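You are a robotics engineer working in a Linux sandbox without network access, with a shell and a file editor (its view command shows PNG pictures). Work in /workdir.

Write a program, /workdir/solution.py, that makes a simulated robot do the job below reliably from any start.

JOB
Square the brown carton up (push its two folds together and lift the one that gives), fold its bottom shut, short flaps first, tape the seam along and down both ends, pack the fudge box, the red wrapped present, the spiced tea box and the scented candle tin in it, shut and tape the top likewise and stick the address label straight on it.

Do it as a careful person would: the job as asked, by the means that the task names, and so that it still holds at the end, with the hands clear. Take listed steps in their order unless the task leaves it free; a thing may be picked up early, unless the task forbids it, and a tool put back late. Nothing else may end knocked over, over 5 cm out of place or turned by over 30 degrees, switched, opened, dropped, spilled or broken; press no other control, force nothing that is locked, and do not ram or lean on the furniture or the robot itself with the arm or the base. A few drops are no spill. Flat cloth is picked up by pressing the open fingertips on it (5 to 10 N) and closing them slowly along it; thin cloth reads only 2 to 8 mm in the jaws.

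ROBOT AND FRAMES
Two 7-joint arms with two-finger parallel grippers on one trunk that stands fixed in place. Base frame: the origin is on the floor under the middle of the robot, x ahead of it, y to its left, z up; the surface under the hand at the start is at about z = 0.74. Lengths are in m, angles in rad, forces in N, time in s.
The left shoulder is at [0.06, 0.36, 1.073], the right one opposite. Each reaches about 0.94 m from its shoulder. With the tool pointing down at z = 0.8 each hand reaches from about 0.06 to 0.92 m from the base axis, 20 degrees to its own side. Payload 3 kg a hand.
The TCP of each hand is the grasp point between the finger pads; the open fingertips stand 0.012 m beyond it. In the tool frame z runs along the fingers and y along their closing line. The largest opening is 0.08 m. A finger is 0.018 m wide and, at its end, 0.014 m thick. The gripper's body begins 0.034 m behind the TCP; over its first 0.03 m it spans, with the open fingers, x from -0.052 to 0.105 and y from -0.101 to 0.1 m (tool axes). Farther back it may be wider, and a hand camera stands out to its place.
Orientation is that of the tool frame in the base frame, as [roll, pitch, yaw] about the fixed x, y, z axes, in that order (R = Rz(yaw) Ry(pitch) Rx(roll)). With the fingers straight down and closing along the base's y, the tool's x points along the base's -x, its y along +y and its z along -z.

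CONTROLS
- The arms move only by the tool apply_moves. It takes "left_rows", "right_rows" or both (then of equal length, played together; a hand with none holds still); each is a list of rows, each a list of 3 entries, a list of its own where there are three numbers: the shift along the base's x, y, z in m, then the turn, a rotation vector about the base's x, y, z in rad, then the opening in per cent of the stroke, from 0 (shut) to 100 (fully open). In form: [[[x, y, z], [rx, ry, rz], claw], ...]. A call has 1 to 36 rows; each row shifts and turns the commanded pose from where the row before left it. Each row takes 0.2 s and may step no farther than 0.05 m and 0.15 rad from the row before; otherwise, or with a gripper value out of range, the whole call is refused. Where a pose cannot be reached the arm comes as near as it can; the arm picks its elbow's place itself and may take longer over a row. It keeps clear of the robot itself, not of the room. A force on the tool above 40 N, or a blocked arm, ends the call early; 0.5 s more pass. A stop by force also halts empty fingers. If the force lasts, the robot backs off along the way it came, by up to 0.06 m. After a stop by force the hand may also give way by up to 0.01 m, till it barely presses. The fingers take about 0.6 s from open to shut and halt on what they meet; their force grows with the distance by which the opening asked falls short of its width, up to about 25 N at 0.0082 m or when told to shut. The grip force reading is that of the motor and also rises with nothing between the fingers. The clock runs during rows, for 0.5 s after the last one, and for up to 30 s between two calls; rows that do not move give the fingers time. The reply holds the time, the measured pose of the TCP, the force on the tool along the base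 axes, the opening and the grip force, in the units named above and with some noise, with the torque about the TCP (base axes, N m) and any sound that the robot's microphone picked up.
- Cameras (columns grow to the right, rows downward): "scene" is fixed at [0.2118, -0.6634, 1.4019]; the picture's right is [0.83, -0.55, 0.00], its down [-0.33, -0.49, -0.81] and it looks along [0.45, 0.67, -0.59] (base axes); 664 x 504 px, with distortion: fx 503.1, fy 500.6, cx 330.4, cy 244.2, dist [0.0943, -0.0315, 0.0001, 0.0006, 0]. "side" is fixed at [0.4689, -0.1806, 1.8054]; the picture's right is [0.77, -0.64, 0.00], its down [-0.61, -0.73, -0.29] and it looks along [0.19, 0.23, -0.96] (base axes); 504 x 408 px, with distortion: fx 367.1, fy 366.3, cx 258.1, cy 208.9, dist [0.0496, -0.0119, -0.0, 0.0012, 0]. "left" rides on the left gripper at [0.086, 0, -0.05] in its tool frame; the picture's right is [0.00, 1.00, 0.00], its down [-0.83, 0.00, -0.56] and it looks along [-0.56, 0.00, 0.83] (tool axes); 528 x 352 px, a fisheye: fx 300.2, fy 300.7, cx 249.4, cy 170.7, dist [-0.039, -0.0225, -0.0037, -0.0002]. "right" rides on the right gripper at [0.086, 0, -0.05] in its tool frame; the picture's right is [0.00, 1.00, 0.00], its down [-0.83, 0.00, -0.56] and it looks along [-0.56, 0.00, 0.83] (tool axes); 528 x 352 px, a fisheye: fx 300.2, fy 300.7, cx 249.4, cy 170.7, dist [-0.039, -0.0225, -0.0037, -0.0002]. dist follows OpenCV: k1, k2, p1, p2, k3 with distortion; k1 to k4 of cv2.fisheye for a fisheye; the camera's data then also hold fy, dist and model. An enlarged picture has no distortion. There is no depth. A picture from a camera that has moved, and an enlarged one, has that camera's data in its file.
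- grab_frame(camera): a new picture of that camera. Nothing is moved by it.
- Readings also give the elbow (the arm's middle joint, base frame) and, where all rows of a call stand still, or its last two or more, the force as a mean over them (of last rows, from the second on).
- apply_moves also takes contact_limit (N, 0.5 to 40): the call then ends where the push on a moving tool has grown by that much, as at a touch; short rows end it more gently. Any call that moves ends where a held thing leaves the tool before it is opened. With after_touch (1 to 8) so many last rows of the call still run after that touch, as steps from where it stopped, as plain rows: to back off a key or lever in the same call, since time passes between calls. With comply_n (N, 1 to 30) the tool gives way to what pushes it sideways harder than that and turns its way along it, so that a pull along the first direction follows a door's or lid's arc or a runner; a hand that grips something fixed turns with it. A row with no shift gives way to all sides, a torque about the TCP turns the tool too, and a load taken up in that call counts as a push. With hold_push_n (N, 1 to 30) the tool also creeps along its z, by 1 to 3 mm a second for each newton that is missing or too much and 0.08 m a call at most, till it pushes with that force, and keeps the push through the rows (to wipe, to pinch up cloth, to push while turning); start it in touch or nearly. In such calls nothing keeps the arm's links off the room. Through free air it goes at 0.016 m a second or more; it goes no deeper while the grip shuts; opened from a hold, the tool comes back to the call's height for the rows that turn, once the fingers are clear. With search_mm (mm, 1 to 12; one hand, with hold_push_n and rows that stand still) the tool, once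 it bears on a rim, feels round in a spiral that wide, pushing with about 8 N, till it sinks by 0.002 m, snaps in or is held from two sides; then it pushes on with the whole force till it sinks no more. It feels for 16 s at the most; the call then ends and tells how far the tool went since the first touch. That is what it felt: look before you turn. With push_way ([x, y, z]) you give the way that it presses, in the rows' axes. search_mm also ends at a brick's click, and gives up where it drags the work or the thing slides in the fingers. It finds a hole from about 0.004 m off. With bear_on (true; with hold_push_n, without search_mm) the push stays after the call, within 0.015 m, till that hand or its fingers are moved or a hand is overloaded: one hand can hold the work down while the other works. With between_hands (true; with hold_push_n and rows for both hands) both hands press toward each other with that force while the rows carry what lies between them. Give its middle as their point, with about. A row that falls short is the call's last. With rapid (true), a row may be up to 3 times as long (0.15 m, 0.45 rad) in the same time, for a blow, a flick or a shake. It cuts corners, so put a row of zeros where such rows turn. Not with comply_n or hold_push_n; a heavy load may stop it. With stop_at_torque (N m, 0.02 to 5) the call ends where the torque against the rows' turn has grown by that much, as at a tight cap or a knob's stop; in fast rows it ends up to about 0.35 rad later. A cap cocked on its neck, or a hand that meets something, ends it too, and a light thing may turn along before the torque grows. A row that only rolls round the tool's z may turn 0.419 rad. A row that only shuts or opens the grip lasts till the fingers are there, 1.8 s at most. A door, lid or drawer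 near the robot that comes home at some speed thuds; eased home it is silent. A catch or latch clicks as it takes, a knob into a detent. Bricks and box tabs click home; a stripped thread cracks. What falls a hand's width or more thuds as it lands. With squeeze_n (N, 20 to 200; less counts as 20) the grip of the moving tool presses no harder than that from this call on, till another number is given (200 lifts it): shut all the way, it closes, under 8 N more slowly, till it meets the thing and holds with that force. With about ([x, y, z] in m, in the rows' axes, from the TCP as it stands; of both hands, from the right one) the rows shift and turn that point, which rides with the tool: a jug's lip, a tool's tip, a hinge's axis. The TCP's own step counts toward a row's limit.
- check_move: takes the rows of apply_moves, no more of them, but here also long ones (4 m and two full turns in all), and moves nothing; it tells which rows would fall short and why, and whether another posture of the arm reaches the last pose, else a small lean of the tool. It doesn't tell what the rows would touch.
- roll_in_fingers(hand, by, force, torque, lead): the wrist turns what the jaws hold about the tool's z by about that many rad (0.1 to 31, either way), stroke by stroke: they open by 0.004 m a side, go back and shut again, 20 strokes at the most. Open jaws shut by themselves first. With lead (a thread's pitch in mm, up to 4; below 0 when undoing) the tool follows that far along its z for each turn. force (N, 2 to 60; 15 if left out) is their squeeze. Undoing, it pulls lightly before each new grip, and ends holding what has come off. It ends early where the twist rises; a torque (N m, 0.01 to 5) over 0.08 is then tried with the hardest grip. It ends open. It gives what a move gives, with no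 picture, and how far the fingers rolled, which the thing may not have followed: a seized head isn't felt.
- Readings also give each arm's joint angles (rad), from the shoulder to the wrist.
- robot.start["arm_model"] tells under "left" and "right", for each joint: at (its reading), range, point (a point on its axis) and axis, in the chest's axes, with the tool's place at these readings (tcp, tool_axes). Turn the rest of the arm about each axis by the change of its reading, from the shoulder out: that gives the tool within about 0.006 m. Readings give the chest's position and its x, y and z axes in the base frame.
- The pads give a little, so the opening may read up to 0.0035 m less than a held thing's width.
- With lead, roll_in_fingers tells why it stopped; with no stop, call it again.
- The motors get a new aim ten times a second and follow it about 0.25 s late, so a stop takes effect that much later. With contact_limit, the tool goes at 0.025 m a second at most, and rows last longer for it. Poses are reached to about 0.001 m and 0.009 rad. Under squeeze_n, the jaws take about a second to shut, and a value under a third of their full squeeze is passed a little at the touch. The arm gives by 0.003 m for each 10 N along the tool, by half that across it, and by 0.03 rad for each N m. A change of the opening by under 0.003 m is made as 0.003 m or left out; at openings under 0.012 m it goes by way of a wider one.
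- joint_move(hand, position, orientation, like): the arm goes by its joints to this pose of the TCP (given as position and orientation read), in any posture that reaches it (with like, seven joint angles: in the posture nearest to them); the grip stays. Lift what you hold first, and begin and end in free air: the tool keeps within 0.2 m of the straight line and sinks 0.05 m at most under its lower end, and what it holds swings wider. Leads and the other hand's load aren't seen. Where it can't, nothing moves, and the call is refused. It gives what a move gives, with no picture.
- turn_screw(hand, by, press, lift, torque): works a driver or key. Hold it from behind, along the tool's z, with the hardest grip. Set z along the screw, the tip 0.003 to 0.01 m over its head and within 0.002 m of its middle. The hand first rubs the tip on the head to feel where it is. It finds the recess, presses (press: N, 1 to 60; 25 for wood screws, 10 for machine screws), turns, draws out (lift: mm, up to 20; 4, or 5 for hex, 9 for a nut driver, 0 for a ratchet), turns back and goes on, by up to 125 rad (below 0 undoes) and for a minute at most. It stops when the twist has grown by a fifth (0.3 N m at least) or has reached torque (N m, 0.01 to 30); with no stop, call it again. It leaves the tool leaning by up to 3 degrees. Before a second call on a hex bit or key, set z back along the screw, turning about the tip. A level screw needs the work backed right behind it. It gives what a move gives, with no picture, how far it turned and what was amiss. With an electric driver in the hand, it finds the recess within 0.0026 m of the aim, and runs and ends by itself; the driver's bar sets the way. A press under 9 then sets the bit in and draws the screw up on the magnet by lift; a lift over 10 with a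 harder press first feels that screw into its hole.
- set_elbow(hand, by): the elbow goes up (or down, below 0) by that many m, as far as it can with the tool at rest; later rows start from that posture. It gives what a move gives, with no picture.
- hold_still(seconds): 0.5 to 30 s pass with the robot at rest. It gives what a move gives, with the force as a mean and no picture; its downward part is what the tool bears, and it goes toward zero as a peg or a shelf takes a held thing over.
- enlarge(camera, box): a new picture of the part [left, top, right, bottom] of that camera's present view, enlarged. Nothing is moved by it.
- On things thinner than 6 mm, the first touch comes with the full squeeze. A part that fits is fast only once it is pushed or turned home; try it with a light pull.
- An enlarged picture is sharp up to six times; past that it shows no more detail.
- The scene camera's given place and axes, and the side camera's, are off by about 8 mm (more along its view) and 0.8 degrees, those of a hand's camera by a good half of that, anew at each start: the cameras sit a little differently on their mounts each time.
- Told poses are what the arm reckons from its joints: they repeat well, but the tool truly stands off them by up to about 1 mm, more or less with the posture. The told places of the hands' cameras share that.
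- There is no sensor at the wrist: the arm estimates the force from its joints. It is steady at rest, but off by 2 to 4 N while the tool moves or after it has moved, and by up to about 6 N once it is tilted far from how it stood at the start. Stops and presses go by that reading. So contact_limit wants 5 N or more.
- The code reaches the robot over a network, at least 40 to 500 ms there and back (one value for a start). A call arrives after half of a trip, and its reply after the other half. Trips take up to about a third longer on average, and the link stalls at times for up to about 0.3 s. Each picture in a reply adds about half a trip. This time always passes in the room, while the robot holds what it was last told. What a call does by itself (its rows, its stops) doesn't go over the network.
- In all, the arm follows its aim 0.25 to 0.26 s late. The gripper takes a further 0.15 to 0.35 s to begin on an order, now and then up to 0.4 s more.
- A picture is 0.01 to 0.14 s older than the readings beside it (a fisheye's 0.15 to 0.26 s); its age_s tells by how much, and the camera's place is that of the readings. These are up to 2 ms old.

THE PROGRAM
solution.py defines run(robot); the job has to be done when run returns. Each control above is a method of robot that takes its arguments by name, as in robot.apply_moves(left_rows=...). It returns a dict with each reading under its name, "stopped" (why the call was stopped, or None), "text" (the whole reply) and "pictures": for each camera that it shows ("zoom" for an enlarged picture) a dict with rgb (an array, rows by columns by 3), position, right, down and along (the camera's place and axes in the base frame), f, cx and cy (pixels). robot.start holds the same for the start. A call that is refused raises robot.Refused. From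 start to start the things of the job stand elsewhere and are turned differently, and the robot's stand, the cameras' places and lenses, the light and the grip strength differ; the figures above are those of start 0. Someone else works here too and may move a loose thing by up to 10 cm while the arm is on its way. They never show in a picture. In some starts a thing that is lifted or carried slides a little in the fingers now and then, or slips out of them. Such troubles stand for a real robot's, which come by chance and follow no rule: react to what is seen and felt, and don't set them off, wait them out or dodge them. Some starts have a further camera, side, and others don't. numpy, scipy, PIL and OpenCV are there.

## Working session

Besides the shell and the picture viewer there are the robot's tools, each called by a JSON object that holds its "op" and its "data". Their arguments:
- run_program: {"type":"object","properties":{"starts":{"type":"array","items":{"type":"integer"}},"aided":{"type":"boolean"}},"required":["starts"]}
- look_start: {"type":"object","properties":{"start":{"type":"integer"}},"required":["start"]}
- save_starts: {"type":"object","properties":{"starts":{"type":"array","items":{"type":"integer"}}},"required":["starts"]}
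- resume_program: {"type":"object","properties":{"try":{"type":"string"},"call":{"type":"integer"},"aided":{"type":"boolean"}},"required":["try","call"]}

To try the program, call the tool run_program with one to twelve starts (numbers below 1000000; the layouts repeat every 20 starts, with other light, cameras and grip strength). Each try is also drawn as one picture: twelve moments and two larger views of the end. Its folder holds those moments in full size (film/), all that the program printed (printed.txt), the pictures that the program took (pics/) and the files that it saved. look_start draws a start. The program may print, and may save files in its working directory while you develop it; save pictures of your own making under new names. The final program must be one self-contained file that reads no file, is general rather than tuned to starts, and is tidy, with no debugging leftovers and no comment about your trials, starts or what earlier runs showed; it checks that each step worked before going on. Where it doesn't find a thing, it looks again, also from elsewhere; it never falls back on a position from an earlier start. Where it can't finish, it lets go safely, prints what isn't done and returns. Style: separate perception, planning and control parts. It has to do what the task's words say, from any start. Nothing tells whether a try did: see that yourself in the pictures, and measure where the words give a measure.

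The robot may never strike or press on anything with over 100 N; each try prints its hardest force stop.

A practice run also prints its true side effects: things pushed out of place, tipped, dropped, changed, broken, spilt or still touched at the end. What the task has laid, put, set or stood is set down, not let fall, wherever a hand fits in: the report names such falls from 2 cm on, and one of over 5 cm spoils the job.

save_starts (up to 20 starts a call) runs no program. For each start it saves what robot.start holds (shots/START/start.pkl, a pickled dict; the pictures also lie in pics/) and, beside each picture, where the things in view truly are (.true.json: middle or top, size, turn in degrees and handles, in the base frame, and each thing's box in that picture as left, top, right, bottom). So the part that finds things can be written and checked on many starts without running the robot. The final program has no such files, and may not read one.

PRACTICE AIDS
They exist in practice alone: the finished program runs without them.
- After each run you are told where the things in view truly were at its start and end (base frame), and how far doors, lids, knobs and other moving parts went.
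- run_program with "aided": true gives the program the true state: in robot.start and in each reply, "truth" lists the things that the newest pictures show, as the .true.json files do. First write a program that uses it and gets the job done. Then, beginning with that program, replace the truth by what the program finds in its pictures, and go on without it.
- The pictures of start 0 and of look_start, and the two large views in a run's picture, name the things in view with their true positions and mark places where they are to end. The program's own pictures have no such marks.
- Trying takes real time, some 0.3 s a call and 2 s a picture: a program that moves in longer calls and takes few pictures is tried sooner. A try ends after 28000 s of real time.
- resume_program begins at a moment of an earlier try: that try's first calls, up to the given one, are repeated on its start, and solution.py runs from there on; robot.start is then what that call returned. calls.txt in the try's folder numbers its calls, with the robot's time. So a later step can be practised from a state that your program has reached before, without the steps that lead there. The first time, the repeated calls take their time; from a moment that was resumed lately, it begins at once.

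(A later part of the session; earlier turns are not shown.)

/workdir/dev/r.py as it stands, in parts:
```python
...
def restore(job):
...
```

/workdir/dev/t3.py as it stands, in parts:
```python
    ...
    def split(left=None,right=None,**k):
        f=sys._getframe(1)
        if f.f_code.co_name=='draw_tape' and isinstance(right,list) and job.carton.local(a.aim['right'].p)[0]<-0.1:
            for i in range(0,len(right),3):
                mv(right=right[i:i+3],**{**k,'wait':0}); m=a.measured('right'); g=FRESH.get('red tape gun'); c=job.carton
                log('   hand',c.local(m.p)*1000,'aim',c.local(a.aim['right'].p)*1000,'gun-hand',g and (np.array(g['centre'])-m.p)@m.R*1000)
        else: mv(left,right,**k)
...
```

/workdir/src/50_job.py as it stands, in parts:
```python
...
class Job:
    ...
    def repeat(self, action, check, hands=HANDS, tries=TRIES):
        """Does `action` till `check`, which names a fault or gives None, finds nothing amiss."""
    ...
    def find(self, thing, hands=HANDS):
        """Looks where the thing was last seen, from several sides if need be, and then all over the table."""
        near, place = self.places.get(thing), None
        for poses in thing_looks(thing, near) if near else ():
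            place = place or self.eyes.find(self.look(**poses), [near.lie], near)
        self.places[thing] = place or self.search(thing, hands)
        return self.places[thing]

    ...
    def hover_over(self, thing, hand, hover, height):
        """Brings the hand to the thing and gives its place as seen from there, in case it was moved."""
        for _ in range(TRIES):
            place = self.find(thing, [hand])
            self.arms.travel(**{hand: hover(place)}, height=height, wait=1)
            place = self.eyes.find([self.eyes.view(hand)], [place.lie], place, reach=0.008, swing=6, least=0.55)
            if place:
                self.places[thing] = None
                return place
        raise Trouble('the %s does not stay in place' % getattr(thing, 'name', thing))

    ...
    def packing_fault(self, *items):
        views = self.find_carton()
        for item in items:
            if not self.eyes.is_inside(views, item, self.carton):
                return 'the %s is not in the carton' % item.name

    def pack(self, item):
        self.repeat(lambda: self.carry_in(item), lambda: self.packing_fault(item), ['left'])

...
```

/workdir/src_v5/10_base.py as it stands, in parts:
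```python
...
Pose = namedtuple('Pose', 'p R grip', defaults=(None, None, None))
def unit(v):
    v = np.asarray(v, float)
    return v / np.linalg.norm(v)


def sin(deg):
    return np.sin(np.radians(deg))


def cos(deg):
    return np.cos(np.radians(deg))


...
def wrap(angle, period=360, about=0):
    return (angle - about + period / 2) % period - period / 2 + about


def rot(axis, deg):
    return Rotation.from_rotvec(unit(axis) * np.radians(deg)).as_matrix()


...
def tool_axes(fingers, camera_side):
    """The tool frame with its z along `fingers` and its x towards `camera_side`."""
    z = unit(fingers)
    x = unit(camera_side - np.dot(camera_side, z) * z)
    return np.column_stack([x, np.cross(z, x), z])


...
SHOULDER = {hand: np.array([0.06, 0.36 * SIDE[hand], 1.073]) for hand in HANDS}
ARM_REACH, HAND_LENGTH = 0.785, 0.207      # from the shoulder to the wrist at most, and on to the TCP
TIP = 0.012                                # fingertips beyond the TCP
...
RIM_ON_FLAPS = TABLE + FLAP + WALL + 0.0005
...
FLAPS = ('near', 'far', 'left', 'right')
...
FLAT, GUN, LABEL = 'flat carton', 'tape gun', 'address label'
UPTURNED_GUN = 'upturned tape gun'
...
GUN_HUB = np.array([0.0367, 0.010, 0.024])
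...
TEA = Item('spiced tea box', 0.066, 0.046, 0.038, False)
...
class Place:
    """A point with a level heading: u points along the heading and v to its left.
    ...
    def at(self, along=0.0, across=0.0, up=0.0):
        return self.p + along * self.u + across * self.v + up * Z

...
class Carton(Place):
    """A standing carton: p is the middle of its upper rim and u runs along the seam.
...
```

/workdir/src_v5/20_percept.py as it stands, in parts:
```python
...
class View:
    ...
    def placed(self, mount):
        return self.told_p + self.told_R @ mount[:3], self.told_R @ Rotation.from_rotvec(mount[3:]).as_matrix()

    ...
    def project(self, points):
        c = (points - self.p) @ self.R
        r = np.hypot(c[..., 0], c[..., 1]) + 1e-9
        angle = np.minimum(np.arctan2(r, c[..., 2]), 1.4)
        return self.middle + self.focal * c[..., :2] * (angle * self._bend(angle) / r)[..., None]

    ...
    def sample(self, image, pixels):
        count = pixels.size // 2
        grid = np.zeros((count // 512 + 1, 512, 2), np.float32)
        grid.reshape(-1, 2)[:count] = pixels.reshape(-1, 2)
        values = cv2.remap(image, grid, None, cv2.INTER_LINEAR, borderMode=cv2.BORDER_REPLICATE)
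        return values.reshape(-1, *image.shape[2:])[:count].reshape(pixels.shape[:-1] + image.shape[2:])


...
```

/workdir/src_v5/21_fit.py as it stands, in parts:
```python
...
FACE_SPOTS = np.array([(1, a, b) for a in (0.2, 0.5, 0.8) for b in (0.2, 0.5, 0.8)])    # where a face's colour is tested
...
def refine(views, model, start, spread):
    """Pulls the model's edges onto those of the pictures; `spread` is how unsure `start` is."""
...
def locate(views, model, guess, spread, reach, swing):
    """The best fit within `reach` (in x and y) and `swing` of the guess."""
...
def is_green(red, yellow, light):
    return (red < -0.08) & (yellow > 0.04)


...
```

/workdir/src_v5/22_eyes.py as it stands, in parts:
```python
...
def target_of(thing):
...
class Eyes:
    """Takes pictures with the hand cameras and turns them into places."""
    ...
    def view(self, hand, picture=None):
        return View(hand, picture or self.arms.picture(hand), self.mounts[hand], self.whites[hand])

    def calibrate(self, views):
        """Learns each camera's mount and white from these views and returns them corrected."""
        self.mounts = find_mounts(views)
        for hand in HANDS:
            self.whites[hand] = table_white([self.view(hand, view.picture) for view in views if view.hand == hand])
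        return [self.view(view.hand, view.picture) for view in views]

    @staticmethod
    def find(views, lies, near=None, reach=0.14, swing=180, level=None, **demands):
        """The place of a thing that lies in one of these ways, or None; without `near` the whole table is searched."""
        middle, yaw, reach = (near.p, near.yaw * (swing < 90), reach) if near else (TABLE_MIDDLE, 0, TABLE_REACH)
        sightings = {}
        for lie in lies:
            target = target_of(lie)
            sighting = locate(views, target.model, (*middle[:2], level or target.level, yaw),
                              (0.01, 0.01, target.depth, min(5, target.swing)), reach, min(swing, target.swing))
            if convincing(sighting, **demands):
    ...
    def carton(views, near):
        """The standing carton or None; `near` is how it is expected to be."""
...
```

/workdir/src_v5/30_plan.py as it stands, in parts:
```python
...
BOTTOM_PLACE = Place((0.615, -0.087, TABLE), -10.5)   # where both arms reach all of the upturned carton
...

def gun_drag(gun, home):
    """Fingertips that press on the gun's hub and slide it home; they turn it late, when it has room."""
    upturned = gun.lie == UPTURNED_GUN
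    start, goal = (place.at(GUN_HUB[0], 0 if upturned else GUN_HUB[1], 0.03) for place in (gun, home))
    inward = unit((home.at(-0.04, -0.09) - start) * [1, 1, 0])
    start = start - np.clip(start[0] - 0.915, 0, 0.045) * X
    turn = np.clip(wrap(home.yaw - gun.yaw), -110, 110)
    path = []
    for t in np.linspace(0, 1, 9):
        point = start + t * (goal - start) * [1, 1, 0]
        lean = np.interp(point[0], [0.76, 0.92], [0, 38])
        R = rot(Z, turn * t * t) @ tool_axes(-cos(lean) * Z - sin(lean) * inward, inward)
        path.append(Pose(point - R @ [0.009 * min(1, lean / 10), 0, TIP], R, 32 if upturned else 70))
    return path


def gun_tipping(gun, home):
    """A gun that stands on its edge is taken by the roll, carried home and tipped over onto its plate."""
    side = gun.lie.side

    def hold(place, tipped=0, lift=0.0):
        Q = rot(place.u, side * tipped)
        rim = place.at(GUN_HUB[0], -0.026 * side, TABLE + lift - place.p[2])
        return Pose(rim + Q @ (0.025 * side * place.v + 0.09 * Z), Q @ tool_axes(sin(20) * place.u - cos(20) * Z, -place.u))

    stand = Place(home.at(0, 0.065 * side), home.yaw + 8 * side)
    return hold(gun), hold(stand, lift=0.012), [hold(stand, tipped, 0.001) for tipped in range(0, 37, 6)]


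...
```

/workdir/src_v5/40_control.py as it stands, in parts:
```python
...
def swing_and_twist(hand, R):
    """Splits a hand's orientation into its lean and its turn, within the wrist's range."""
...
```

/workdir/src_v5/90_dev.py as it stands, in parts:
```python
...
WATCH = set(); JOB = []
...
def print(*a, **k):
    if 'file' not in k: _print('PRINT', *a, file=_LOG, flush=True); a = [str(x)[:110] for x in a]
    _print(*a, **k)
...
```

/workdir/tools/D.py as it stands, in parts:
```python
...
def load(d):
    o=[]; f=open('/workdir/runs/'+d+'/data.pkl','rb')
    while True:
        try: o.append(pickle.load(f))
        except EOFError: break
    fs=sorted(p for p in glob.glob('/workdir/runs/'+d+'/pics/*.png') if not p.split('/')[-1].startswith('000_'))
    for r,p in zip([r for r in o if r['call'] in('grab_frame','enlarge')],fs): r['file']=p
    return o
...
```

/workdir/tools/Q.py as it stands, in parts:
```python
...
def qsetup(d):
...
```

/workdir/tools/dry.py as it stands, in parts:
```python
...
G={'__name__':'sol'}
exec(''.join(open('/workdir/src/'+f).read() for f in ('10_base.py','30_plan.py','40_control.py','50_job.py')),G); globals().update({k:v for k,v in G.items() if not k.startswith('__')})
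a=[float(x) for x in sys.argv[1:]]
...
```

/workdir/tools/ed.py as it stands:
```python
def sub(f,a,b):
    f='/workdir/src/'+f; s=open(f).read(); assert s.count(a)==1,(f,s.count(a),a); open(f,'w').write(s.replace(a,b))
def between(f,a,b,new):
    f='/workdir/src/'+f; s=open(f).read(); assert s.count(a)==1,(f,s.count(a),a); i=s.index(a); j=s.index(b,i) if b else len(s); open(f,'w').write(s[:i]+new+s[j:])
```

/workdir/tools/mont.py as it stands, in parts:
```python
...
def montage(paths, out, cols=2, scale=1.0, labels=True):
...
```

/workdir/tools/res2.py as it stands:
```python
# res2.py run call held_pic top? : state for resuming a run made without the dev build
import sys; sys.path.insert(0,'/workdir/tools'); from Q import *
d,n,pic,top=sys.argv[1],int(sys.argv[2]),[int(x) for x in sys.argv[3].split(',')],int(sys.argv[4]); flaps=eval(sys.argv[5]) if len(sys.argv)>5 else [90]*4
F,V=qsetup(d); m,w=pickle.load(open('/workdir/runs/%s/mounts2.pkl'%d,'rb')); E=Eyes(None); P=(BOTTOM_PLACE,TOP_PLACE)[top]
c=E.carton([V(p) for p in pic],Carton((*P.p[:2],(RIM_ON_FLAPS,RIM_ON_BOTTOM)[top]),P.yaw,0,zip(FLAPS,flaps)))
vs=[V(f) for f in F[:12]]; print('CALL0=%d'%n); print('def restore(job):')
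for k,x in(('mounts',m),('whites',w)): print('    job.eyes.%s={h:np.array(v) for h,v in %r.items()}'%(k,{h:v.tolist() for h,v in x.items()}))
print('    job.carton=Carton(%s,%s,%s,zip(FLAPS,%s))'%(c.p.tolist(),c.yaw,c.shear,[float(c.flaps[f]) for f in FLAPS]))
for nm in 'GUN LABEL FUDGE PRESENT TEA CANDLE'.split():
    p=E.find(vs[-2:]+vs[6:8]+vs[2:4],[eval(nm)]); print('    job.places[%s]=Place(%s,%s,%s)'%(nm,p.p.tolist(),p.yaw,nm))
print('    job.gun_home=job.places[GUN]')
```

View /tmp/m.png

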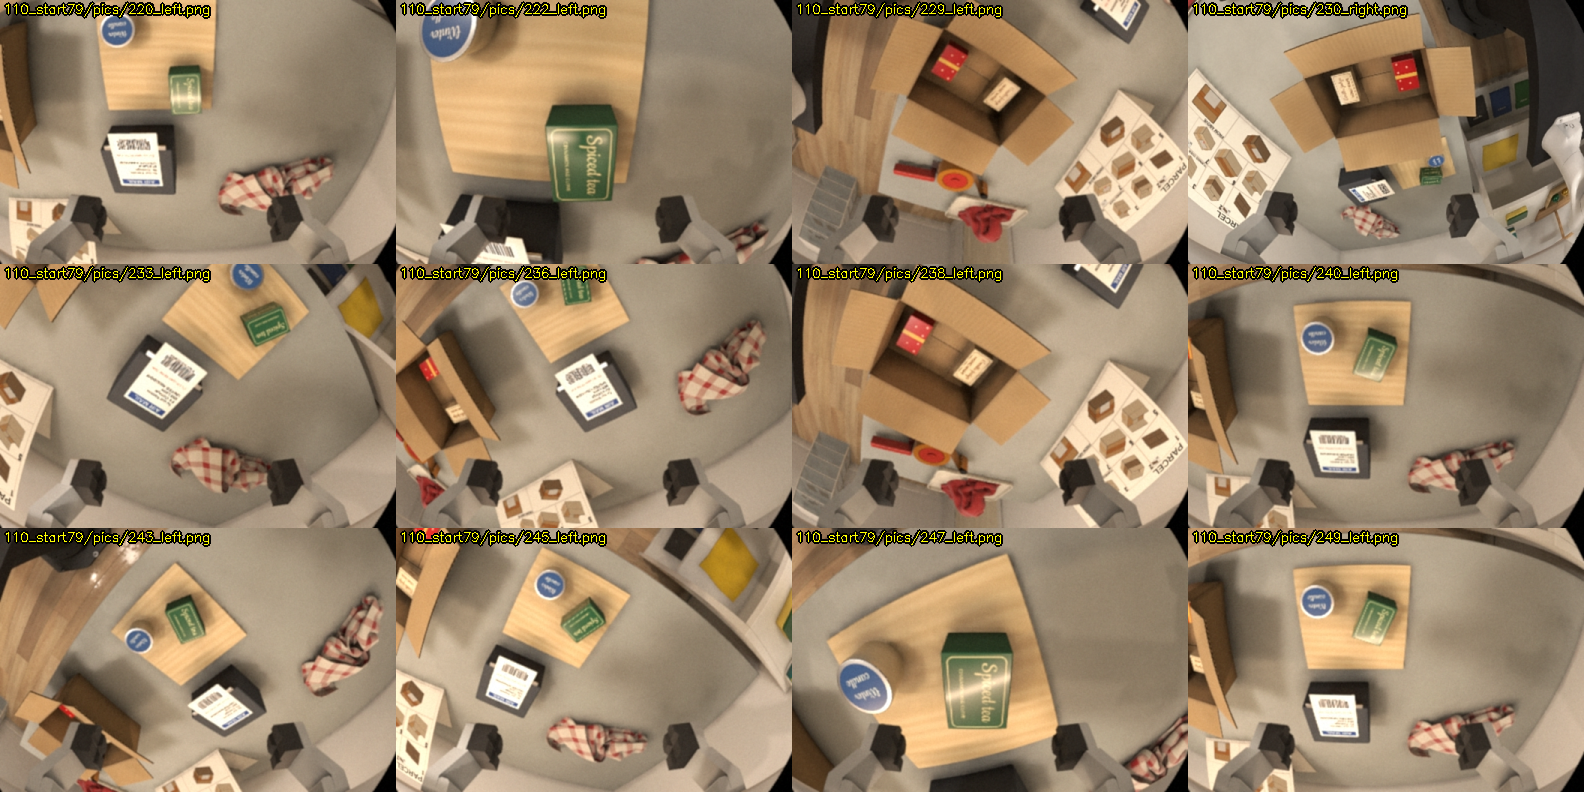

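```bash
cd /workdir; cat > /tmp/a.py <<'E'
import sys; sys.path.insert(0,'/workdir/tools'); from Q import *
F,V=qsetup('110_start79')
t=target_of(TEA)
for n,g in ((220,(0.629,0.291,3)),(222,(0.629,0.291,3)),(233,(0.563,0.28,-21)),(240,(0.563,0.28,-21)),(243,(0.563,0.28,-21)),(245,(0.563,0.28,-21)),(247,(0.563,0.28,-21)),(249,(0.563,0.28,-21)),(251,(0.563,0.28,-21)),(253,(0.563,0.28,-21)),(255,(0.563,0.28,-21))):
    v=V(n); s=locate([v],t.model,(g[0],g[1],t.level,g[2]),(0.01,0.01,t.depth,5),0.008,6)
    print(n,np.round(s.pose,3),round(s.edges,2),round(s.colour,2))
    if n in (222,240,247):
        sh=placed(t.model.shape(),np.array([g[0],g[1],t.level,g[2]])); sp=(FACE_SPOTS@sh.faces).reshape(-1,3)
        c=v.sample(v.colour,v.project(sp)); print(np.round(c[:9].T,2)); print(is_green(*c.T).reshape(5,9).sum(1))
E
python3 /tmp/a.py
```

```text
220 [0.63 0.29 0.78 3.  ] 0 0
222 [0.63 0.29 0.78 2.65] 0.93 0.76
[[-0.02 -0.44 -0.03 -0.16 -0.22 -0.26 -0.3  -0.34 -0.34]
 [ 0.07  0.26  0.1   0.2   0.19  0.21  0.26  0.25  0.26]
 [ 0.13 -0.52  0.02 -0.38 -0.36 -0.42 -0.58 -0.6  -0.67]]
[7 4 8 8 6]
233 [  0.56   0.28   0.78 -20.09] 0.96 0.62
240 [  0.57   0.28   0.78 -20.36] 0.87 0.49
[[-0.33 -0.3  -0.17 -0.17 -0.18 -0.15 -0.08 -0.06 -0.02]
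 [ 0.24  0.24  0.21  0.19  0.19  0.17  0.14  0.11  0.08]
 [-0.47 -0.44 -0.21 -0.33 -0.29 -0.26 -0.11 -0.05  0.09]]
[6 0 1 7 6]
243 [  0.57   0.28   0.78 -22.35] 0.95 0.89
245 [  0.57   0.28   0.78 -21.32] 0.93 0.71
247 [  0.56   0.28   0.78 -21.  ] 0 0
[[-0.17 -0.14 -0.02  0.02  0.   -0.03 -0.09 -0.13 -0.17]
 [ 0.17  0.16  0.13  0.05  0.06  0.1   0.14  0.16  0.19]
 [-0.31 -0.23  0.02  0.26  0.16 -0.07 -0.23 -0.31 -0.37]]
[5 3 5 3 6]
249 [  0.57   0.28   0.78 -21.11] 0.85 0.47
251 [  0.56   0.28   0.78 -22.43] 0.95 0.87
253 [  0.56   0.28   0.78 -21.  ] 0 0
255 [  0.57   0.28   0.78 -20.79] 0.85 0.51
```

```bash
cd /workdir; tail -95 runs/110_start80/calls.txt | head -30 | tr '\n' ';'; python3 - <<'E'
import glob,sys
sys.path.insert(0,'/workdir/tools'); from mont import montage
F=sorted(glob.glob('/workdir/runs/110_start80/pics/*.png'))
print([f.split('/')[-1][:-4] for f in F])
E
```

```text
193 391.8 s grab_frame;194 397.7 s apply_moves;195 398.8 s apply_moves;196 400.6 s apply_moves;197 404.3 s apply_moves;198 404.4 s grab_frame;199 408.0 s apply_moves;200 408.1 s grab_frame;201 411.7 s apply_moves;202 411.7 s grab_frame;203 423.0 s apply_moves;204 423.1 s grab_frame;205 426.1 s apply_moves;206 426.2 s grab_frame;207 429.8 s apply_moves;208 430.5 s apply_moves;209 431.3 s apply_moves;210 432.0 s apply_moves;211 433.0 s apply_moves;212 433.8 s apply_moves;213 434.5 s apply_moves;214 435.3 s apply_moves;215 436.0 s apply_moves;216 436.1 s grab_frame;217 441.5 s apply_moves;218 442.5 s apply_moves;219 444.2 s apply_moves;220 448.0 s apply_moves;221 448.1 s grab_frame;222 451.6 s apply_moves;['000_left', '000_right', '000_scene', '000_side', '002_left', '003_right', '006_left', '007_right', '009_left', '010_right', '013_left', '014_right', '016_left', '017_right', '020_left',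 '021_right', '024_left', '025_right', '033_left', '034_right', '056_left', '057_right', '067_left', '068_right', '074_left', '075_right', '082_left', '083_right', '086_right', '107_right', '110_right', '112_right', '124_left', '125_right', '127_left', '128_right', '130_right', '133_right', '136_right', '138_right', '141_right', '151_right', '157_right', '159_right', '161_right', '164_right', '166_right', '176_right', '181_right', '183_right', '185_right', '188_right', '190_right', '200_right', '206_right', '208_right', '210_right', '213_right', '215_right', '225_right', '231_right', '233_right', '235_right', '238_right', '240_right', '250_right', '256_right', '258_right', '260_right', '262_right', '264_right', '275_right', '280_right', '282_right', '285_right', '287_right', '289_right', '299_right', '304_right', '306_right', '308_right', '310_right', '312_right', '323_right']
```

```bash
cd /workdir; python3 - <<'E'
import glob,sys
sys.path.insert(0,'/workdir/tools'); from mont import montage
d='/workdir/runs/110_start80/pics/%s.png'
montage([d%x for x in ('112_right','125_right','130_right','133_right','138_right','141_right','151_right','157_right','166_right')],'/tmp/m.png',3,0.85)
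E
sed -n 104,152p runs/110_start80/calls.txt | tr '\n' ';'
```

```text
104 229.6 s grab_frame;105 233.0 s apply_moves;106 233.0 s grab_frame;107 236.6 s apply_moves;108 237.4 s apply_moves;109 237.4 s grab_frame;110 241.0 s apply_moves;111 241.1 s grab_frame;112 252.3 s apply_moves;113 252.3 s grab_frame;114 255.3 s apply_moves;115 255.4 s grab_frame;116 259.2 s apply_moves;117 259.9 s apply_moves;118 260.7 s apply_moves;119 261.4 s apply_moves;120 262.2 s apply_moves;121 263.0 s apply_moves;122 263.8 s apply_moves;123 264.5 s apply_moves;124 265.3 s apply_moves;125 265.4 s grab_frame;126 270.4 s apply_moves;127 271.5 s apply_moves;128 273.2 s apply_moves;129 277.0 s apply_moves;130 277.1 s grab_frame;131 280.7 s apply_moves;132 280.7 s grab_frame;133 284.3 s apply_moves;134 284.4 s grab_frame;135 295.3 s apply_moves;136 295.4 s grab_frame;137 298.4 s apply_moves;138 298.4 s grab_frame;139 300.9 s apply_moves;140 301.6 s apply_moves;141 302.4 s apply_moves;142 303.1 s apply_moves;143 303.9 s apply_moves;144 304.6 s apply_moves;145 305.4 s apply_moves;146 306.2 s apply_moves;147 306.9 s apply_moves;148 307.0 s grab_frame;149 312.9 s apply_moves;150 314.6 s apply_moves;151 318.4 s apply_moves;152 318.4 s grab_frame;
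```

View /tmp/m.png

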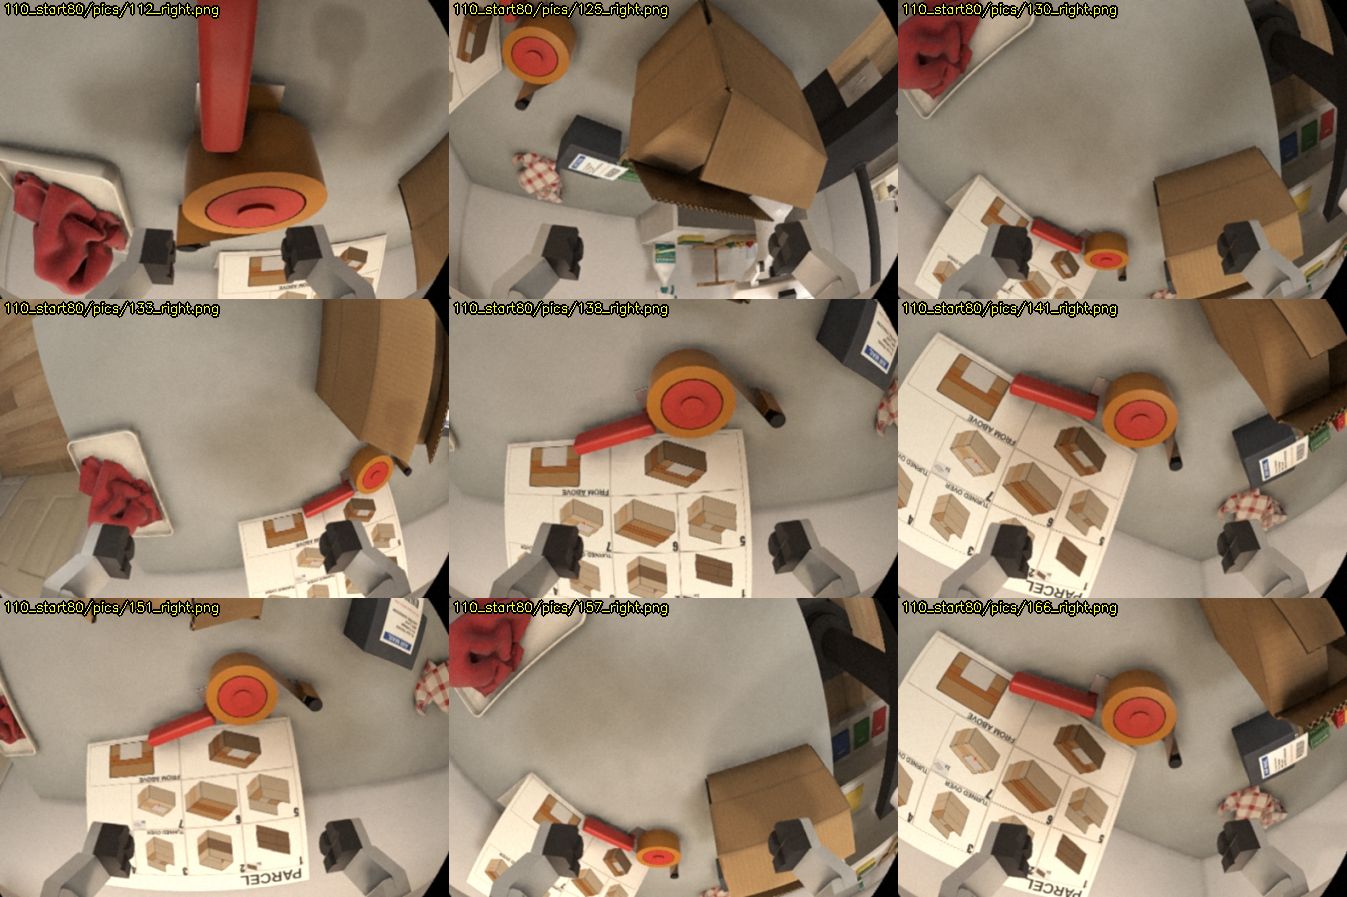

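```bash
cd /workdir; cat > /tmp/a.py <<'E'
import sys; sys.path.insert(0,'/workdir/tools'); from Q import *
exec(open('/workdir/src/40_control.py').read())
F,V=qsetup('110_start80'); E=Eyes(None)
vs=[V(f) for f in F[:12]]; home=E.find(vs[-2:]+vs[6:8]+vs[2:4],[GUN]); print(home.p,home.yaw)
g=E.find([V(138),V(141)],[GUN],Place((0.88,-0.05,0.769),100)); print(g.p,g.yaw)
np.set_printoptions(precision=3)
for p in gun_drag(g,home):
    w=p.p-HAND_LENGTH*p.R[:,2]-SHOULDER['right']; print(p.p,p.R[:,2],np.linalg.norm(w),swing_and_twist('right',p.R)[1])
c=E.carton([V(127),V(128)],Carton((*BOTTOM_PLACE.p[:2],RIM_ON_FLAPS),BOTTOM_PLACE.yaw,0,zip(FLAPS,[63,63,45,45]))); print(c.p,c.yaw,c.flaps)
E
python3 /tmp/a.py; python3 - <<'E'
import json
for n in ('151_right',):
    print(json.load(open('/workdir/runs/110_start80/pics/%s.json'%n))['position'])
E
ls runs/110_start80/film
```

```text
[ 0.65 -0.42  0.77] 10.304209546654372
[ 0.92 -0.06  0.77] 111.25286998823202
[ 0.894 -0.029  0.814] [ 0.256  0.459 -0.851] 0.8201570733688006 60.8117297171751
[ 0.869 -0.074  0.814] [ 0.22   0.369 -0.903] 0.7946896314155911 59.23440689777544
[ 0.843 -0.119  0.813] [ 0.191  0.267 -0.945] 0.7693354708929537 54.50243843957651
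[ 0.818 -0.165  0.813] [ 0.153  0.162 -0.975] 0.7468017077251866 46.615824342578264
[ 0.791 -0.213  0.812] [ 0.093  0.067 -0.993] 0.7266366518424046 35.57456460678071
[ 0.761 -0.262  0.811] [ 0.005  0.002 -1.   ] 0.7094249076064378 21.37865923218385
[ 0.735 -0.308  0.811] [ 0.  0. -1.] 0.6790838985909899 4.028108218787679
[ 0.708 -0.354  0.811] [ 0.  0. -1.] 0.6507372960646259 -16.477088433407786
[ 0.682 -0.4    0.811] [ 0.  0. -1.] 0.6256508562501633 -40.136930724402546
[ 0.613 -0.082  0.916] -9.550901181916961 {'near': np.float64(82.81563416881124), 'far': np.float64(89.22360061503036), 'left': np.float64(39.20842984659615), 'right': np.float64(38.77475739211848)}
[0.6831, -0.0496, 1.1176]
00_0s.png
01_41s.png
02_60s.png
03_96s.png
04_130s.png
05_156s.png
06_198s.png
07_241s.png
08_313s.png
09_401s.png
10_472s.png
11_569s.png
```

View /workdir/runs/110_start80/film.png

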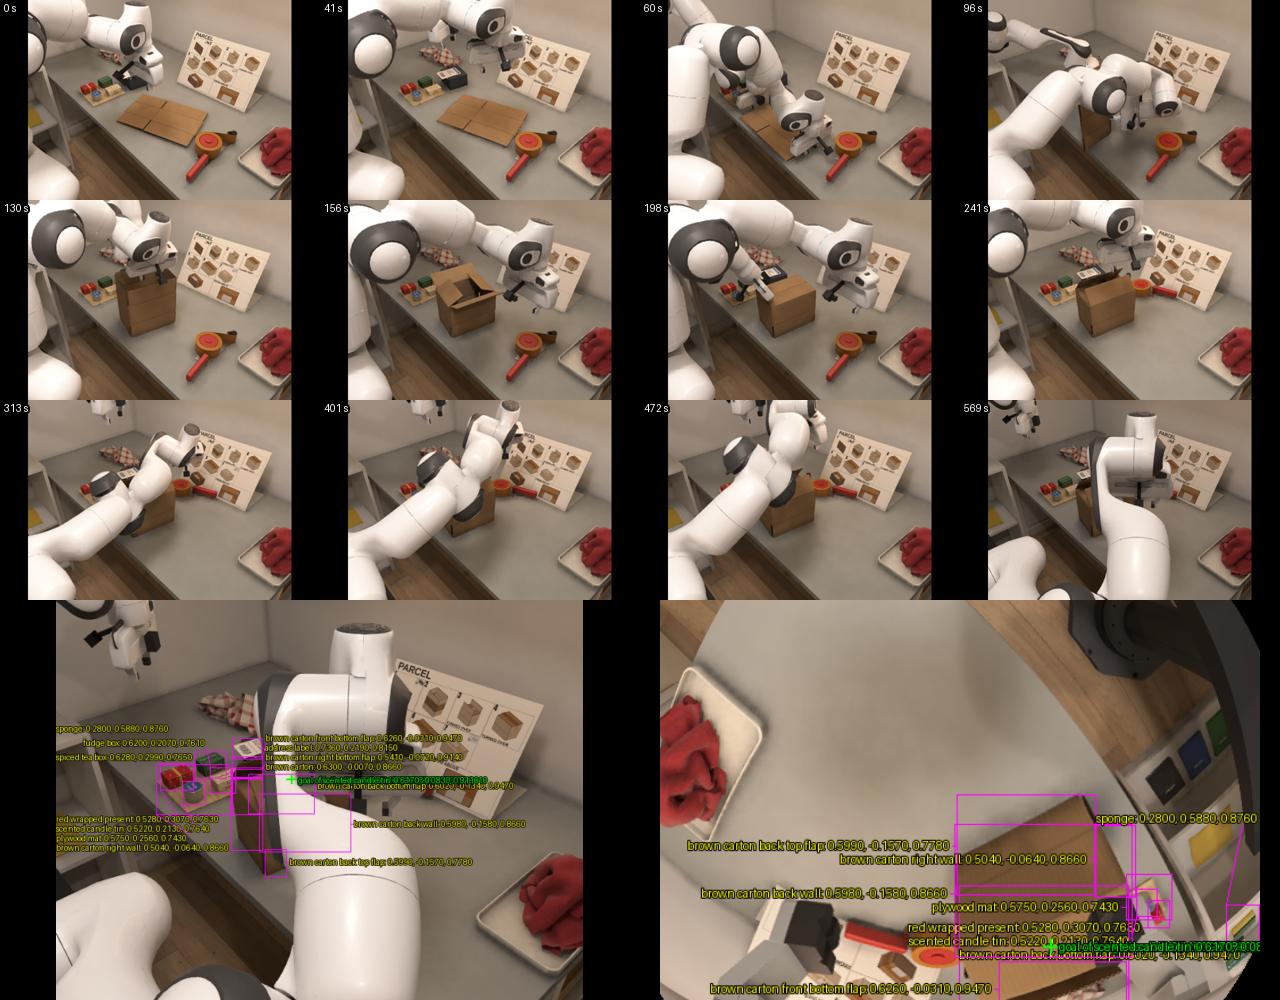

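```bash
cd /workdir; cat tools/ed.py; cat tools/b.sh tools/f.sh; cat src/90_dev.py | head -80; cat > /tmp/e.py <<'E'
exec(open('/workdir/tools/ed.py').read())
sub('22_eyes.py','''    @staticmethod
    def carton(views, near):''','''    def confirm(self, view, near):
        """The place of a thing that has stayed put, or None. Clear edges are proof enough, as glare can hide its colour."""
        place, target = self.find([view], [near.lie], near, reach=0.008, swing=6, least=0.55), target_of(near.lie)
        if place:
            return place
        pose, spread = np.array([*near.p[:2], target.level, near.yaw]), np.array([0.002, 0.002, target.depth, min(1, target.swing)])
        return near if refine([view], target.model, pose, spread).edges > 0.75 else None

    @staticmethod
    def carton(views, near):''')
sub('50_job.py',"place = self.eyes.find([self.eyes.view(hand)], [place.lie], place, reach=0.008, swing=6, least=0.55)","place = self.eyes.confirm(self.eyes.view(hand), place)")
sub('50_job.py',"lambda: self.packing_fault(item), ['left'])","lambda: self.packing_fault(item), ['left'], tries=5)")
between('30_plan.py','def gun_drag(gun, home):','def gun_tipping(','''def gun_drag(gun, home):
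    """Fingertips that press on the gun's hub and slide it home, round the carton; they turn it late, when it has room.

    Far from the shoulder the hand leans, and farther still it takes the roll's near rim."""
    upturned = gun.lie == UPTURNED_GUN
    start, goal = (place.at(GUN_HUB[0], 0 if upturned else GUN_HUB[1], 0.03) for place in (gun, home))
    inward, out = unit((home.at(-0.04, -0.09) - start) * [1, 1, 0]), (start - SHOULDER['right']) * [1, 1, 0]
    short = np.clip(np.linalg.norm(out) - 0.855, 0, 0.04)
    start = start - short * unit(out)
    grip = 32 if upturned else np.interp(short, [0.01, 0.04], [70, 32])
    turn, bend = np.clip(wrap(home.yaw - gun.yaw), -110, 110), np.interp(start[1], [-0.3, -0.15], [1, 2])
    path = []
    for t in np.linspace(0, 1, 9):
        point = start + (goal - start) * [t ** bend, t, 0]
        lean = np.interp(np.linalg.norm((point - SHOULDER['right'])[:2]), [0.70, 0.86], [0, 38])
        R = rot(Z, turn * t * t) @ tool_axes(-cos(lean) * Z - sin(lean) * inward, inward)
        path.append(Pose(point - R @ [0.009 * min(1, lean / 10), 0, TIP], R, grip))
    return path


''')
E
python3 /tmp/e.py; grep -n -A22 'def gun_drag' src/30_plan.py | tail -6; python3 /tmp/a.py
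```

```text
def sub(f,a,b):
    f='/workdir/src/'+f; s=open(f).read(); assert s.count(a)==1,(f,s.count(a),a); open(f,'w').write(s.replace(a,b))
def between(f,a,b,new):
    f='/workdir/src/'+f; s=open(f).read(); assert s.count(a)==1,(f,s.count(a),a); i=s.index(a); j=s.index(b,i) if b else len(s); open(f,'w').write(s[:i]+new+s[j:])
#!/bin/bash
# b.sh [extra files] : dev build with logging
cd /workdir; cat src/[1-6]*.py src/90_dev.py "$@" > solution.py; python3 -m py_compile solution.py
#!/bin/bash
# final build
cd /workdir; cat src/[1-6]*.py > solution.py; python3 -m py_compile solution.py
import sys, time, traceback, pickle
_DATA = open('data.pkl', 'wb')
np.set_printoptions(precision=4, suppress=True, linewidth=200)
_LOG = open('log.txt', 'w'); TRUTH = {}; FRESH = {}
def log(*a): print(*a, file=_LOG, flush=True)
def true_flat():
    t = TRUTH['brown carton']; return Place([*(np.array(t['centre']) + 0.075 * heading(t['yaw']))[:2], TABLE], t['yaw'] + 90)
def true_wall():
    w = [(180 - t['now'] if 'back' in n else t['now']) for n, t in FRESH.items() if n.endswith('wall') and 'now' in t]
    return w[0] if w else 90
def true_carton(near):
    t = TRUTH['brown carton']; c = np.array(t['centre']); sg = 1 if c[2] > 0.83 else -1; w = true_wall(); yaw = t['yaw']
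    m = c + HALF_SHORT * heading(yaw + sg * w)
    if 'brown carton back wall' in FRESH: m = (c + FRESH['brown carton back wall']['centre']) / 2
    if 'brown carton left wall' in FRESH and 'brown carton right wall' in FRESH:
        d = np.array(FRESH['brown carton right wall']['centre']) - FRESH['brown carton left wall']['centre']; yaw = np.degrees(np.arctan2(d[1], d[0]))
    return Carton([*m[:2], RIM_ON_FLAPS if sg > 0 else RIM_ON_BOTTOM], wrap(yaw, 180, near.yaw), sg * (w - 90))
def state():
    o = []; c = FRESH.get('brown carton')
    if c: o.append('C%s y%s t%s' % (c['centre'], c['yaw'], c['tilt']))
    o += sorted('%s=%.0f' % (''.join(w[0] for w in n.split()[2:-1]) + ('W' if n.endswith('wall') else ''), t['now']) for n, t in FRESH.items() if n.startswith('brown carton ') and 'now' in t)
    o += ['%s%s y%s t%s' % (n.split()[-1][:3] if 'gun' in n or 'label' in n else n[:5], t['centre'], t['yaw'], t['tilt']) for n, t in FRESH.items() if n in WATCH]
    return ' '.join(o)
WATCH = set(); JOB = []
class Spy:
    def __init__(s, r, n0=0): s.r = r; s.start = r.start; s.Refused = r.Refused; s.n = n0; s.last = {k: v for k, v in r.start.items() if k not in ('pictures', 'truth', 'arm_model')}; s.el = dict(left=0, right=0); s.note(r.start)
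    def note(s, reply):
        if reply.get('truth') is not None:
            FRESH.clear(); FRESH.update({t['name']: t for t in reply['truth']}); TRUTH.update(FRESH)
    def __getattr__(s, name):
        def call(**kw):
            if s.n > CALL0 + LIMIT: raise SystemError('too many calls')
            reply = getattr(s.r, name)(**kw); s.n += 1; s.note(reply)
            f = sys._getframe(1); who = []
            while f:
                if isinstance(f.f_locals.get('self'), Job): who.append('%s:%d' % (f.f_code.co_name, f.f_lineno))
                f = f.f_back
            extra = [l for l in reply['text'].split('\n') if not l.startswith(('time', 'left_', 'right_', 'chest', 'left joints', 'right joints', 'stops so far'))]
            if name == 'apply_moves':
                hs = ' '.join('%s%s o%.1f' % (h[0].upper(), np.round(reply[h + '_force']).astype(int).tolist(), reply[h + '_opening'] * 1000) for h in HANDS) + ' q%.2f g%.0f' % (reply['right_torque'][1], reply['right_grip_force'])
                log(s.n, 't%.0f' % reply['time'], who[0] if who else '', hs, '|', state(), *(['!!', reply['stopped']] if reply['stopped'] else []), *[e[:200] for e in extra])
            elif name == 'joint_move': log(s.n, 't%.0f' % reply['time'], 'joint_move', kw['hand'], s.last[kw['hand'] + '_joint angles'], reply[kw['hand'] + '_joint angles'], *[e[:150] for e in extra])
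            elif name == 'set_elbow': log(s.n, 't%.0f' % reply['time'], name, s.last['right_joint angles'], reply['right_joint angles'], *[e[:150] for e in extra])
            elif name != 'grab_frame': log(s.n, name, who[:2], state())
            s.last.update({k: v for k, v in reply.items() if k not in ('pictures', 'truth', 'arm_model')})
            pickle.dump(dict(s.last, mounts=JOB[0].eyes.mounts if JOB else None, whites=dict(JOB[0].eyes.whites) if JOB else None, n=s.n, call=name, kw={k: v for k, v in kw.items() if 'rows' not in k}, who=who, fresh=dict(FRESH), known=dict(TRUTH) if name == 'grab_frame' else None), _DATA); _DATA.flush()
            s.el = {h: reply.get(h + '_elbow', s.el[h]) for h in HANDS}
            return reply
        return call
def dev_run(robot):
    job = Job(Spy(robot, CALL0)); steps = job.steps(); JOB.append(job)
    try: main(job, steps)
    except Exception as e: log("EXC", repr(e)[:200], [(f.name, f.lineno) for f in traceback.extract_tb(e.__traceback__)][2:]); print(repr(e)[:150])
def play(job, steps, a=0, b=99):
    for i, (name, f) in list(enumerate(steps))[a:b]:
        log('=====', i, name); WATCH.clear()
        WATCH.update([name[9:]] if name.startswith('pack') else ['address label'] if 'label' in name else ['red tape gun']); f()
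CALL0 = 0; LIMIT = 750
def main(job, steps): play(job, steps)
run = dev_run
_print = print
def print(*a, **k):
    if 'file' not in k: _print('PRINT', *a, file=_LOG, flush=True); a = [str(x)[:110] for x in a]
    _print(*a, **k)
_locate, _find, _carton = locate, Eyes.find, Eyes.carton
_LAST = []
def locate(*a, **k):
    s = _locate(*a, **k); _LAST.append('e%.2f c%.2f' % s[1:]); return s
def _f(views, lies, *a, **k):
    thing = lies[0]; _LAST.clear(); p = _find(views, lies, *a, **k); thing = p.lie if p else thing; name = getattr(thing, 'name', thing); err = ''
    key = {FLAT: 'brown carton', GUN: 'red tape gun', UPTURNED_GUN: 'red tape gun', **dict.fromkeys(EDGED_GUNS, 'red tape gun')}.get(name, name); t = TRUTH.get(key)
    if p and t:
        T = true_flat() if thing == FLAT else Place(np.array(t['centre']) + getattr(thing, 'height', 0) / 2 * Z, t['yaw'] + 90 * (thing == LABEL))
        err = 'err %s %.1f%s' % (np.round((p.p - T.p) * 1000, 1), wrap(p.yaw - T.yaw, 180) * (thing != CANDLE), '' if key in FRESH else ' stale')
    log('SEE', name, getattr(thing, 'height', ''), len(views), _LAST, p and '%s %.1f' % (p.p, p.yaw), err); return p
def _c(views, near, **k):
    _LAST.clear(); c = _carton(views, near, **k); err = ''
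    if c and 'brown carton' in FRESH: T = true_carton(c); err = 'err %s %.1f %.1f' % (np.round((c.p - T.p) * 1000, 1), c.yaw - T.yaw, c.shear - T.shear)
    log('SEE carton', len(views), _LAST, c and '%s y%.1f s%.1f %s' % (c.p, c.yaw, c.shear, [round(c.flaps[f]) for f in FLAPS]), err); return c
Eyes.find, Eyes.carton = staticmethod(_f), staticmethod(_c)
201-    return path
202-
203-
204-def gun_tipping(gun, home):
205-    """A gun that stands on its edge is taken by the roll, carried home and tipped over onto its plate."""
206-    side = gun.lie.side
[ 0.65 -0.42  0.77] 10.304209546654372
[ 0.92 -0.06  0.77] 111.25286998823202
[ 0.856 -0.045  0.814] [ 0.294  0.527 -0.797] 0.7693991732783847 60.8117297171751
[ 0.854 -0.089  0.814] [ 0.278  0.467 -0.84 ] 0.761930338409215 59.23440689777544
[ 0.847 -0.132  0.814] [ 0.272  0.381 -0.884] 0.749610054756401 54.50243843957651
[ 0.834 -0.176  0.814] [ 0.258  0.273 -0.927] 0.7354317979757802 46.615824342578264
[ 0.817 -0.22   0.813] [ 0.217  0.155 -0.964] 0.7230086850558587 35.57456460678071
[ 0.793 -0.265  0.812] [ 0.131  0.051 -0.99 ] 0.7134279112827862 21.37865923218385
[ 0.758 -0.312  0.811] [ 0.  0. -1.] 0.7020940506354875 4.028108218787679
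[ 0.723 -0.356  0.811] [ 0.  0. -1.] 0.6651060879855529 -16.477088433407786
[ 0.682 -0.4    0.811] [ 0.  0. -1.] 0.6256508562501633 -40.136930724402546
[ 0.613 -0.082  0.916] -9.550901181916961 {'near': np.float64(82.81563416881124), 'far': np.float64(89.22360061503036), 'left': np.float64(39.20842984659615), 'right': np.float64(38.77475739211848)}
```

```bash
cd /workdir; cat > /tmp/a.py <<'E'
import sys; sys.path.insert(0,'/workdir/tools'); from Q import *
F,V=qsetup('110_start79'); E=Eyes(None)
for n,g in ((222,(0.629,0.291,3)),(247,(0.565,0.28,-21)),(253,(0.565,0.28,-21)),(260,(0.565,0.28,-21)),(247,(0.629,0.291,3)),(247,(0.585,0.28,-21)),(247,(0.565,0.265,-21)),(247,(0.565,0.28,-5)),(222,(0.565,0.28,-21))):
    near=Place((g[0],g[1],0.784),g[2],TEA); t=target_of(TEA)
    s=refine([V(n)],t.model,np.array([g[0],g[1],t.level,g[2]]),np.array([0.002,0.002,0.002,1])); print(n,g,round(s.edges,2),E.confirm(V(n),near) is not None)
E
python3 /tmp/a.py; cat > tools/pc.py <<'E'
# pc.py run : call number of each picture
import sys,glob
d='/workdir/runs/'+sys.argv[1]; G=[l.split()[0] for l in open(d+'/calls.txt') if 'grab_frame' in l]
F=[f.split('/')[-1][:-4] for f in sorted(glob.glob(d+'/pics/*.png')) if not f.split('/')[-1].startswith('000')]
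a,b=(int(x) for x in sys.argv[2:4]); print(' '.join('%s:c%s'%(f,g) for f,g in zip(F,G) if a<=int(f[:3])<=b))
E
python3 tools/pc.py 110_start80 100 142; sed -n 84,100p runs/110_start80/calls.txt | tr '\n' ';'
```

```text
222 (0.629, 0.291, 3) 0.87 True
247 (0.565, 0.28, -21) 0.94 True
253 (0.565, 0.28, -21) 0.95 True
260 (0.565, 0.28, -21) 0.95 True
247 (0.629, 0.291, 3) 0.07 False
247 (0.585, 0.28, -21) 0.57 False
247 (0.565, 0.265, -21) 0.32 False
247 (0.565, 0.28, -5) 0.28 False
222 (0.565, 0.28, -21) 0.06 False
107_right:c86 110_right:c88 112_right:c90 124_left:c100 125_right:c101 127_left:c103 128_right:c104 130_right:c106 133_right:c109 136_right:c111 138_right:c113 141_right:c115
84 192.5 s apply_moves;85 193.2 s apply_moves;86 193.3 s grab_frame;87 198.4 s apply_moves;88 198.4 s grab_frame;89 201.3 s apply_moves;90 201.3 s grab_frame;91 203.8 s apply_moves;92 205.3 s apply_moves;93 207.9 s apply_moves;94 212.6 s apply_moves;95 215.5 s apply_moves;96 217.1 s apply_moves;97 218.6 s apply_moves;98 225.7 s apply_moves;99 226.4 s apply_moves;100 226.5 s grab_frame;
```

```bash
cd /workdir; python3 tools/res2.py 110_start80 104 127,128 0 "[63,63,45,45]" > dev/r80.py; cat >> dev/r80.py <<'E'
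LIMIT=110
def main(job,steps):
    restore(job); WATCH.add('red tape gun'); job.repeat(job.tape_shut, job.tape_fault, tries=2); print('taped')
E
tools/b.sh dev/r80.py; cat tools/l.sh
```

```text
#!/bin/bash
cd /workdir; sed -e 's/ [bflr][Wbt]=-\?[0-9]*//g; s/| C.*t9[01] gun/gun/; s/L\[[^]]*\] o[0-9.]* //; s/| C.*//' ${1:-$(ls -d runs/* | tail -1)}/log.txt | cut -c1-${2:-170}
```

{"op": "resume_program", "data": {"try": "110_start80", "call": 104, "aided": true}}

```text
start 80: the program ran to its end; ended at 452 s after 111 calls; force stops 0; side effects: none; picture: runs/111_start80/film.png
truly, at the start (base frame, m): brown carton middle [0.653, -0.055, 0.742], turned -70.0 degrees; fudge box middle [0.62, 0.207, 0.761], turned -6.0 degrees; brown carton inside top [0.611, -0.071, 0.818], turned -70.0 degrees; red wrapped present middle [0.528, 0.307, 0.763], turned -4.0 degrees; spiced tea box middle [0.628, 0.299, 0.765], turned -1.0 degrees; scented candle tin middle [0.522, 0.213, 0.764], turned -94.0 degrees; address label middle [0.736, 0.219, 0.815], turned -101.0 degrees; brown carton back bottom flap middle [0.622, -0.227, 0.751], turned to 0.0 degrees (shut 90.0, open 0.0); plywood mat middle [0.575, 0.256, 0.743], turned -94.0 degrees; brown carton front bottom flap middle [0.57, -0.086, 0.742], turned to 0.0 degrees (shut 90.0, open 0.0); brown carton right bottom flap middle [0.638, -0.258, 0.744], turned to -0.0 degrees (shut 90.0, open 0.0); brown carton left bottom flap middle [0.561, -0.052, 0.748], turned to 0.0 degrees (shut 90.0, open 0.0); brown carton back wall middle [0.705, -0.196, 0.751], turned to 178.0 degrees (shut 90.0, open 0.0); brown carton right wall middle [0.718, -0.229, 0.744], turned to 2.0 degrees (shut 90.0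, open 0.0); label feeder middle [0.761, 0.214, 0.777], turned -101.0 degrees; brown carton left wall middle [0.641, -0.022, 0.748], turned to 2.0 degrees (shut 90.0, open 0.0)
truly, at the end (base frame, m): brown carton middle [0.626, 0.02, 0.866], turned 177.0 degrees; fudge box middle [0.62, 0.207, 0.761], turned -6.0 degrees; brown carton inside top [0.622, -0.057, 0.911], turned 177.0 degrees; red wrapped present middle [0.528, 0.307, 0.763], turned -4.0 degrees; spiced tea box middle [0.628, 0.299, 0.765], turned -1.0 degrees; scented candle tin middle [0.522, 0.213, 0.764], turned -94.0 degrees; address label middle [0.736, 0.219, 0.815], turned -101.0 degrees; brown carton left bottom flap middle [0.695, -0.06, 0.915], turned to 86.9 degrees (shut 90.0, open 0.0); brown carton left wall middle [0.733, -0.062, 0.866], turned to 88.9 degrees (shut 90.0, open 0.0); brown carton front bottom flap middle [0.625, -0.004, 0.947], turned to 38.5 degrees (shut 90.0, open 0.0); brown carton back bottom flap middle [0.617, -0.11, 0.947], turned to 38.5 degrees (shut 90.0, open 0.0); brown carton left top flap middle [0.732, -0.062, 0.782], turned to 1.2 degrees (shut 90.0, open 0.0); brown carton back wall middle [0.616, -0.133, 0.866], turned to 91.1 degrees (shut 90.0, open 0.0); red tape gun middle [0.916, -0.062, 0.769], turned 110.0 degrees; brown carton front top flap middle [0.626, 0.019, 0.778], turned to 1.4 degrees (shut 90.0, open 0.0); brown carton back top flap middle [0.616, -0.133, 0.778], turned to -0.0 degrees (shut 90.0, open 0.0)
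truly, parts that move: brown carton back bottom flap turns from 90 (shut) to 0 (open) degrees: 0 at the start, -62.4 to 90.3 on the way, 38.5 at the end; brown carton front bottom flap turns from 90 (shut) to 0 (open) degrees: 0 at the start, -79.2 to 90.3 on the way, 38.5 at the end; brown carton right bottom flap turns from 90 (shut) to 0 (open) degrees: -0 at the start, -0 to 123.5 on the way, 87 at the end; brown carton left bottom flap turns from 90 (shut) to 0 (open) degrees: 0 at the start, 0 to 125.3 on the way, 86.9 at the end; brown carton back wall turns from 90 (shut) to 0 (open) degrees: 178 at the start, 45 to 178 on the way, 91.1 at the end; brown carton right wall turns from 90 (shut) to 0 (open) degrees: 2 at the start, 2 to 135 on the way, 88.9 at the end; brown carton left wall turns from 90 (shut) to 0 (open) degrees: 2 at the start, 2 to 135 on the way, 88.9 at the end; brown carton left top flap turns from 90 (shut) to 0 (open) degrees: 0 at the start, 0 to 1.3 on the way, 1.2 at the end
Trouble: stopped in row 4 (right hand): the arm was blocked (hand on something outside); the commanded pose is
Fault: the tape gun does not lie in its place
Trouble: stopped in row 4 (right hand): the arm was blocked (forearm on something outside); the commanded pose
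Fault: the tape gun does not lie in its place
Trouble: stopped in row 4 (right hand): the arm was blocked (forearm on something outside); the commanded pose
Fault: the tape gun does not lie in its place
Trouble: stopped in row 4 (right hand): the arm was blocked (forearm on something outside); the commanded pose
SystemError('too many calls')
```

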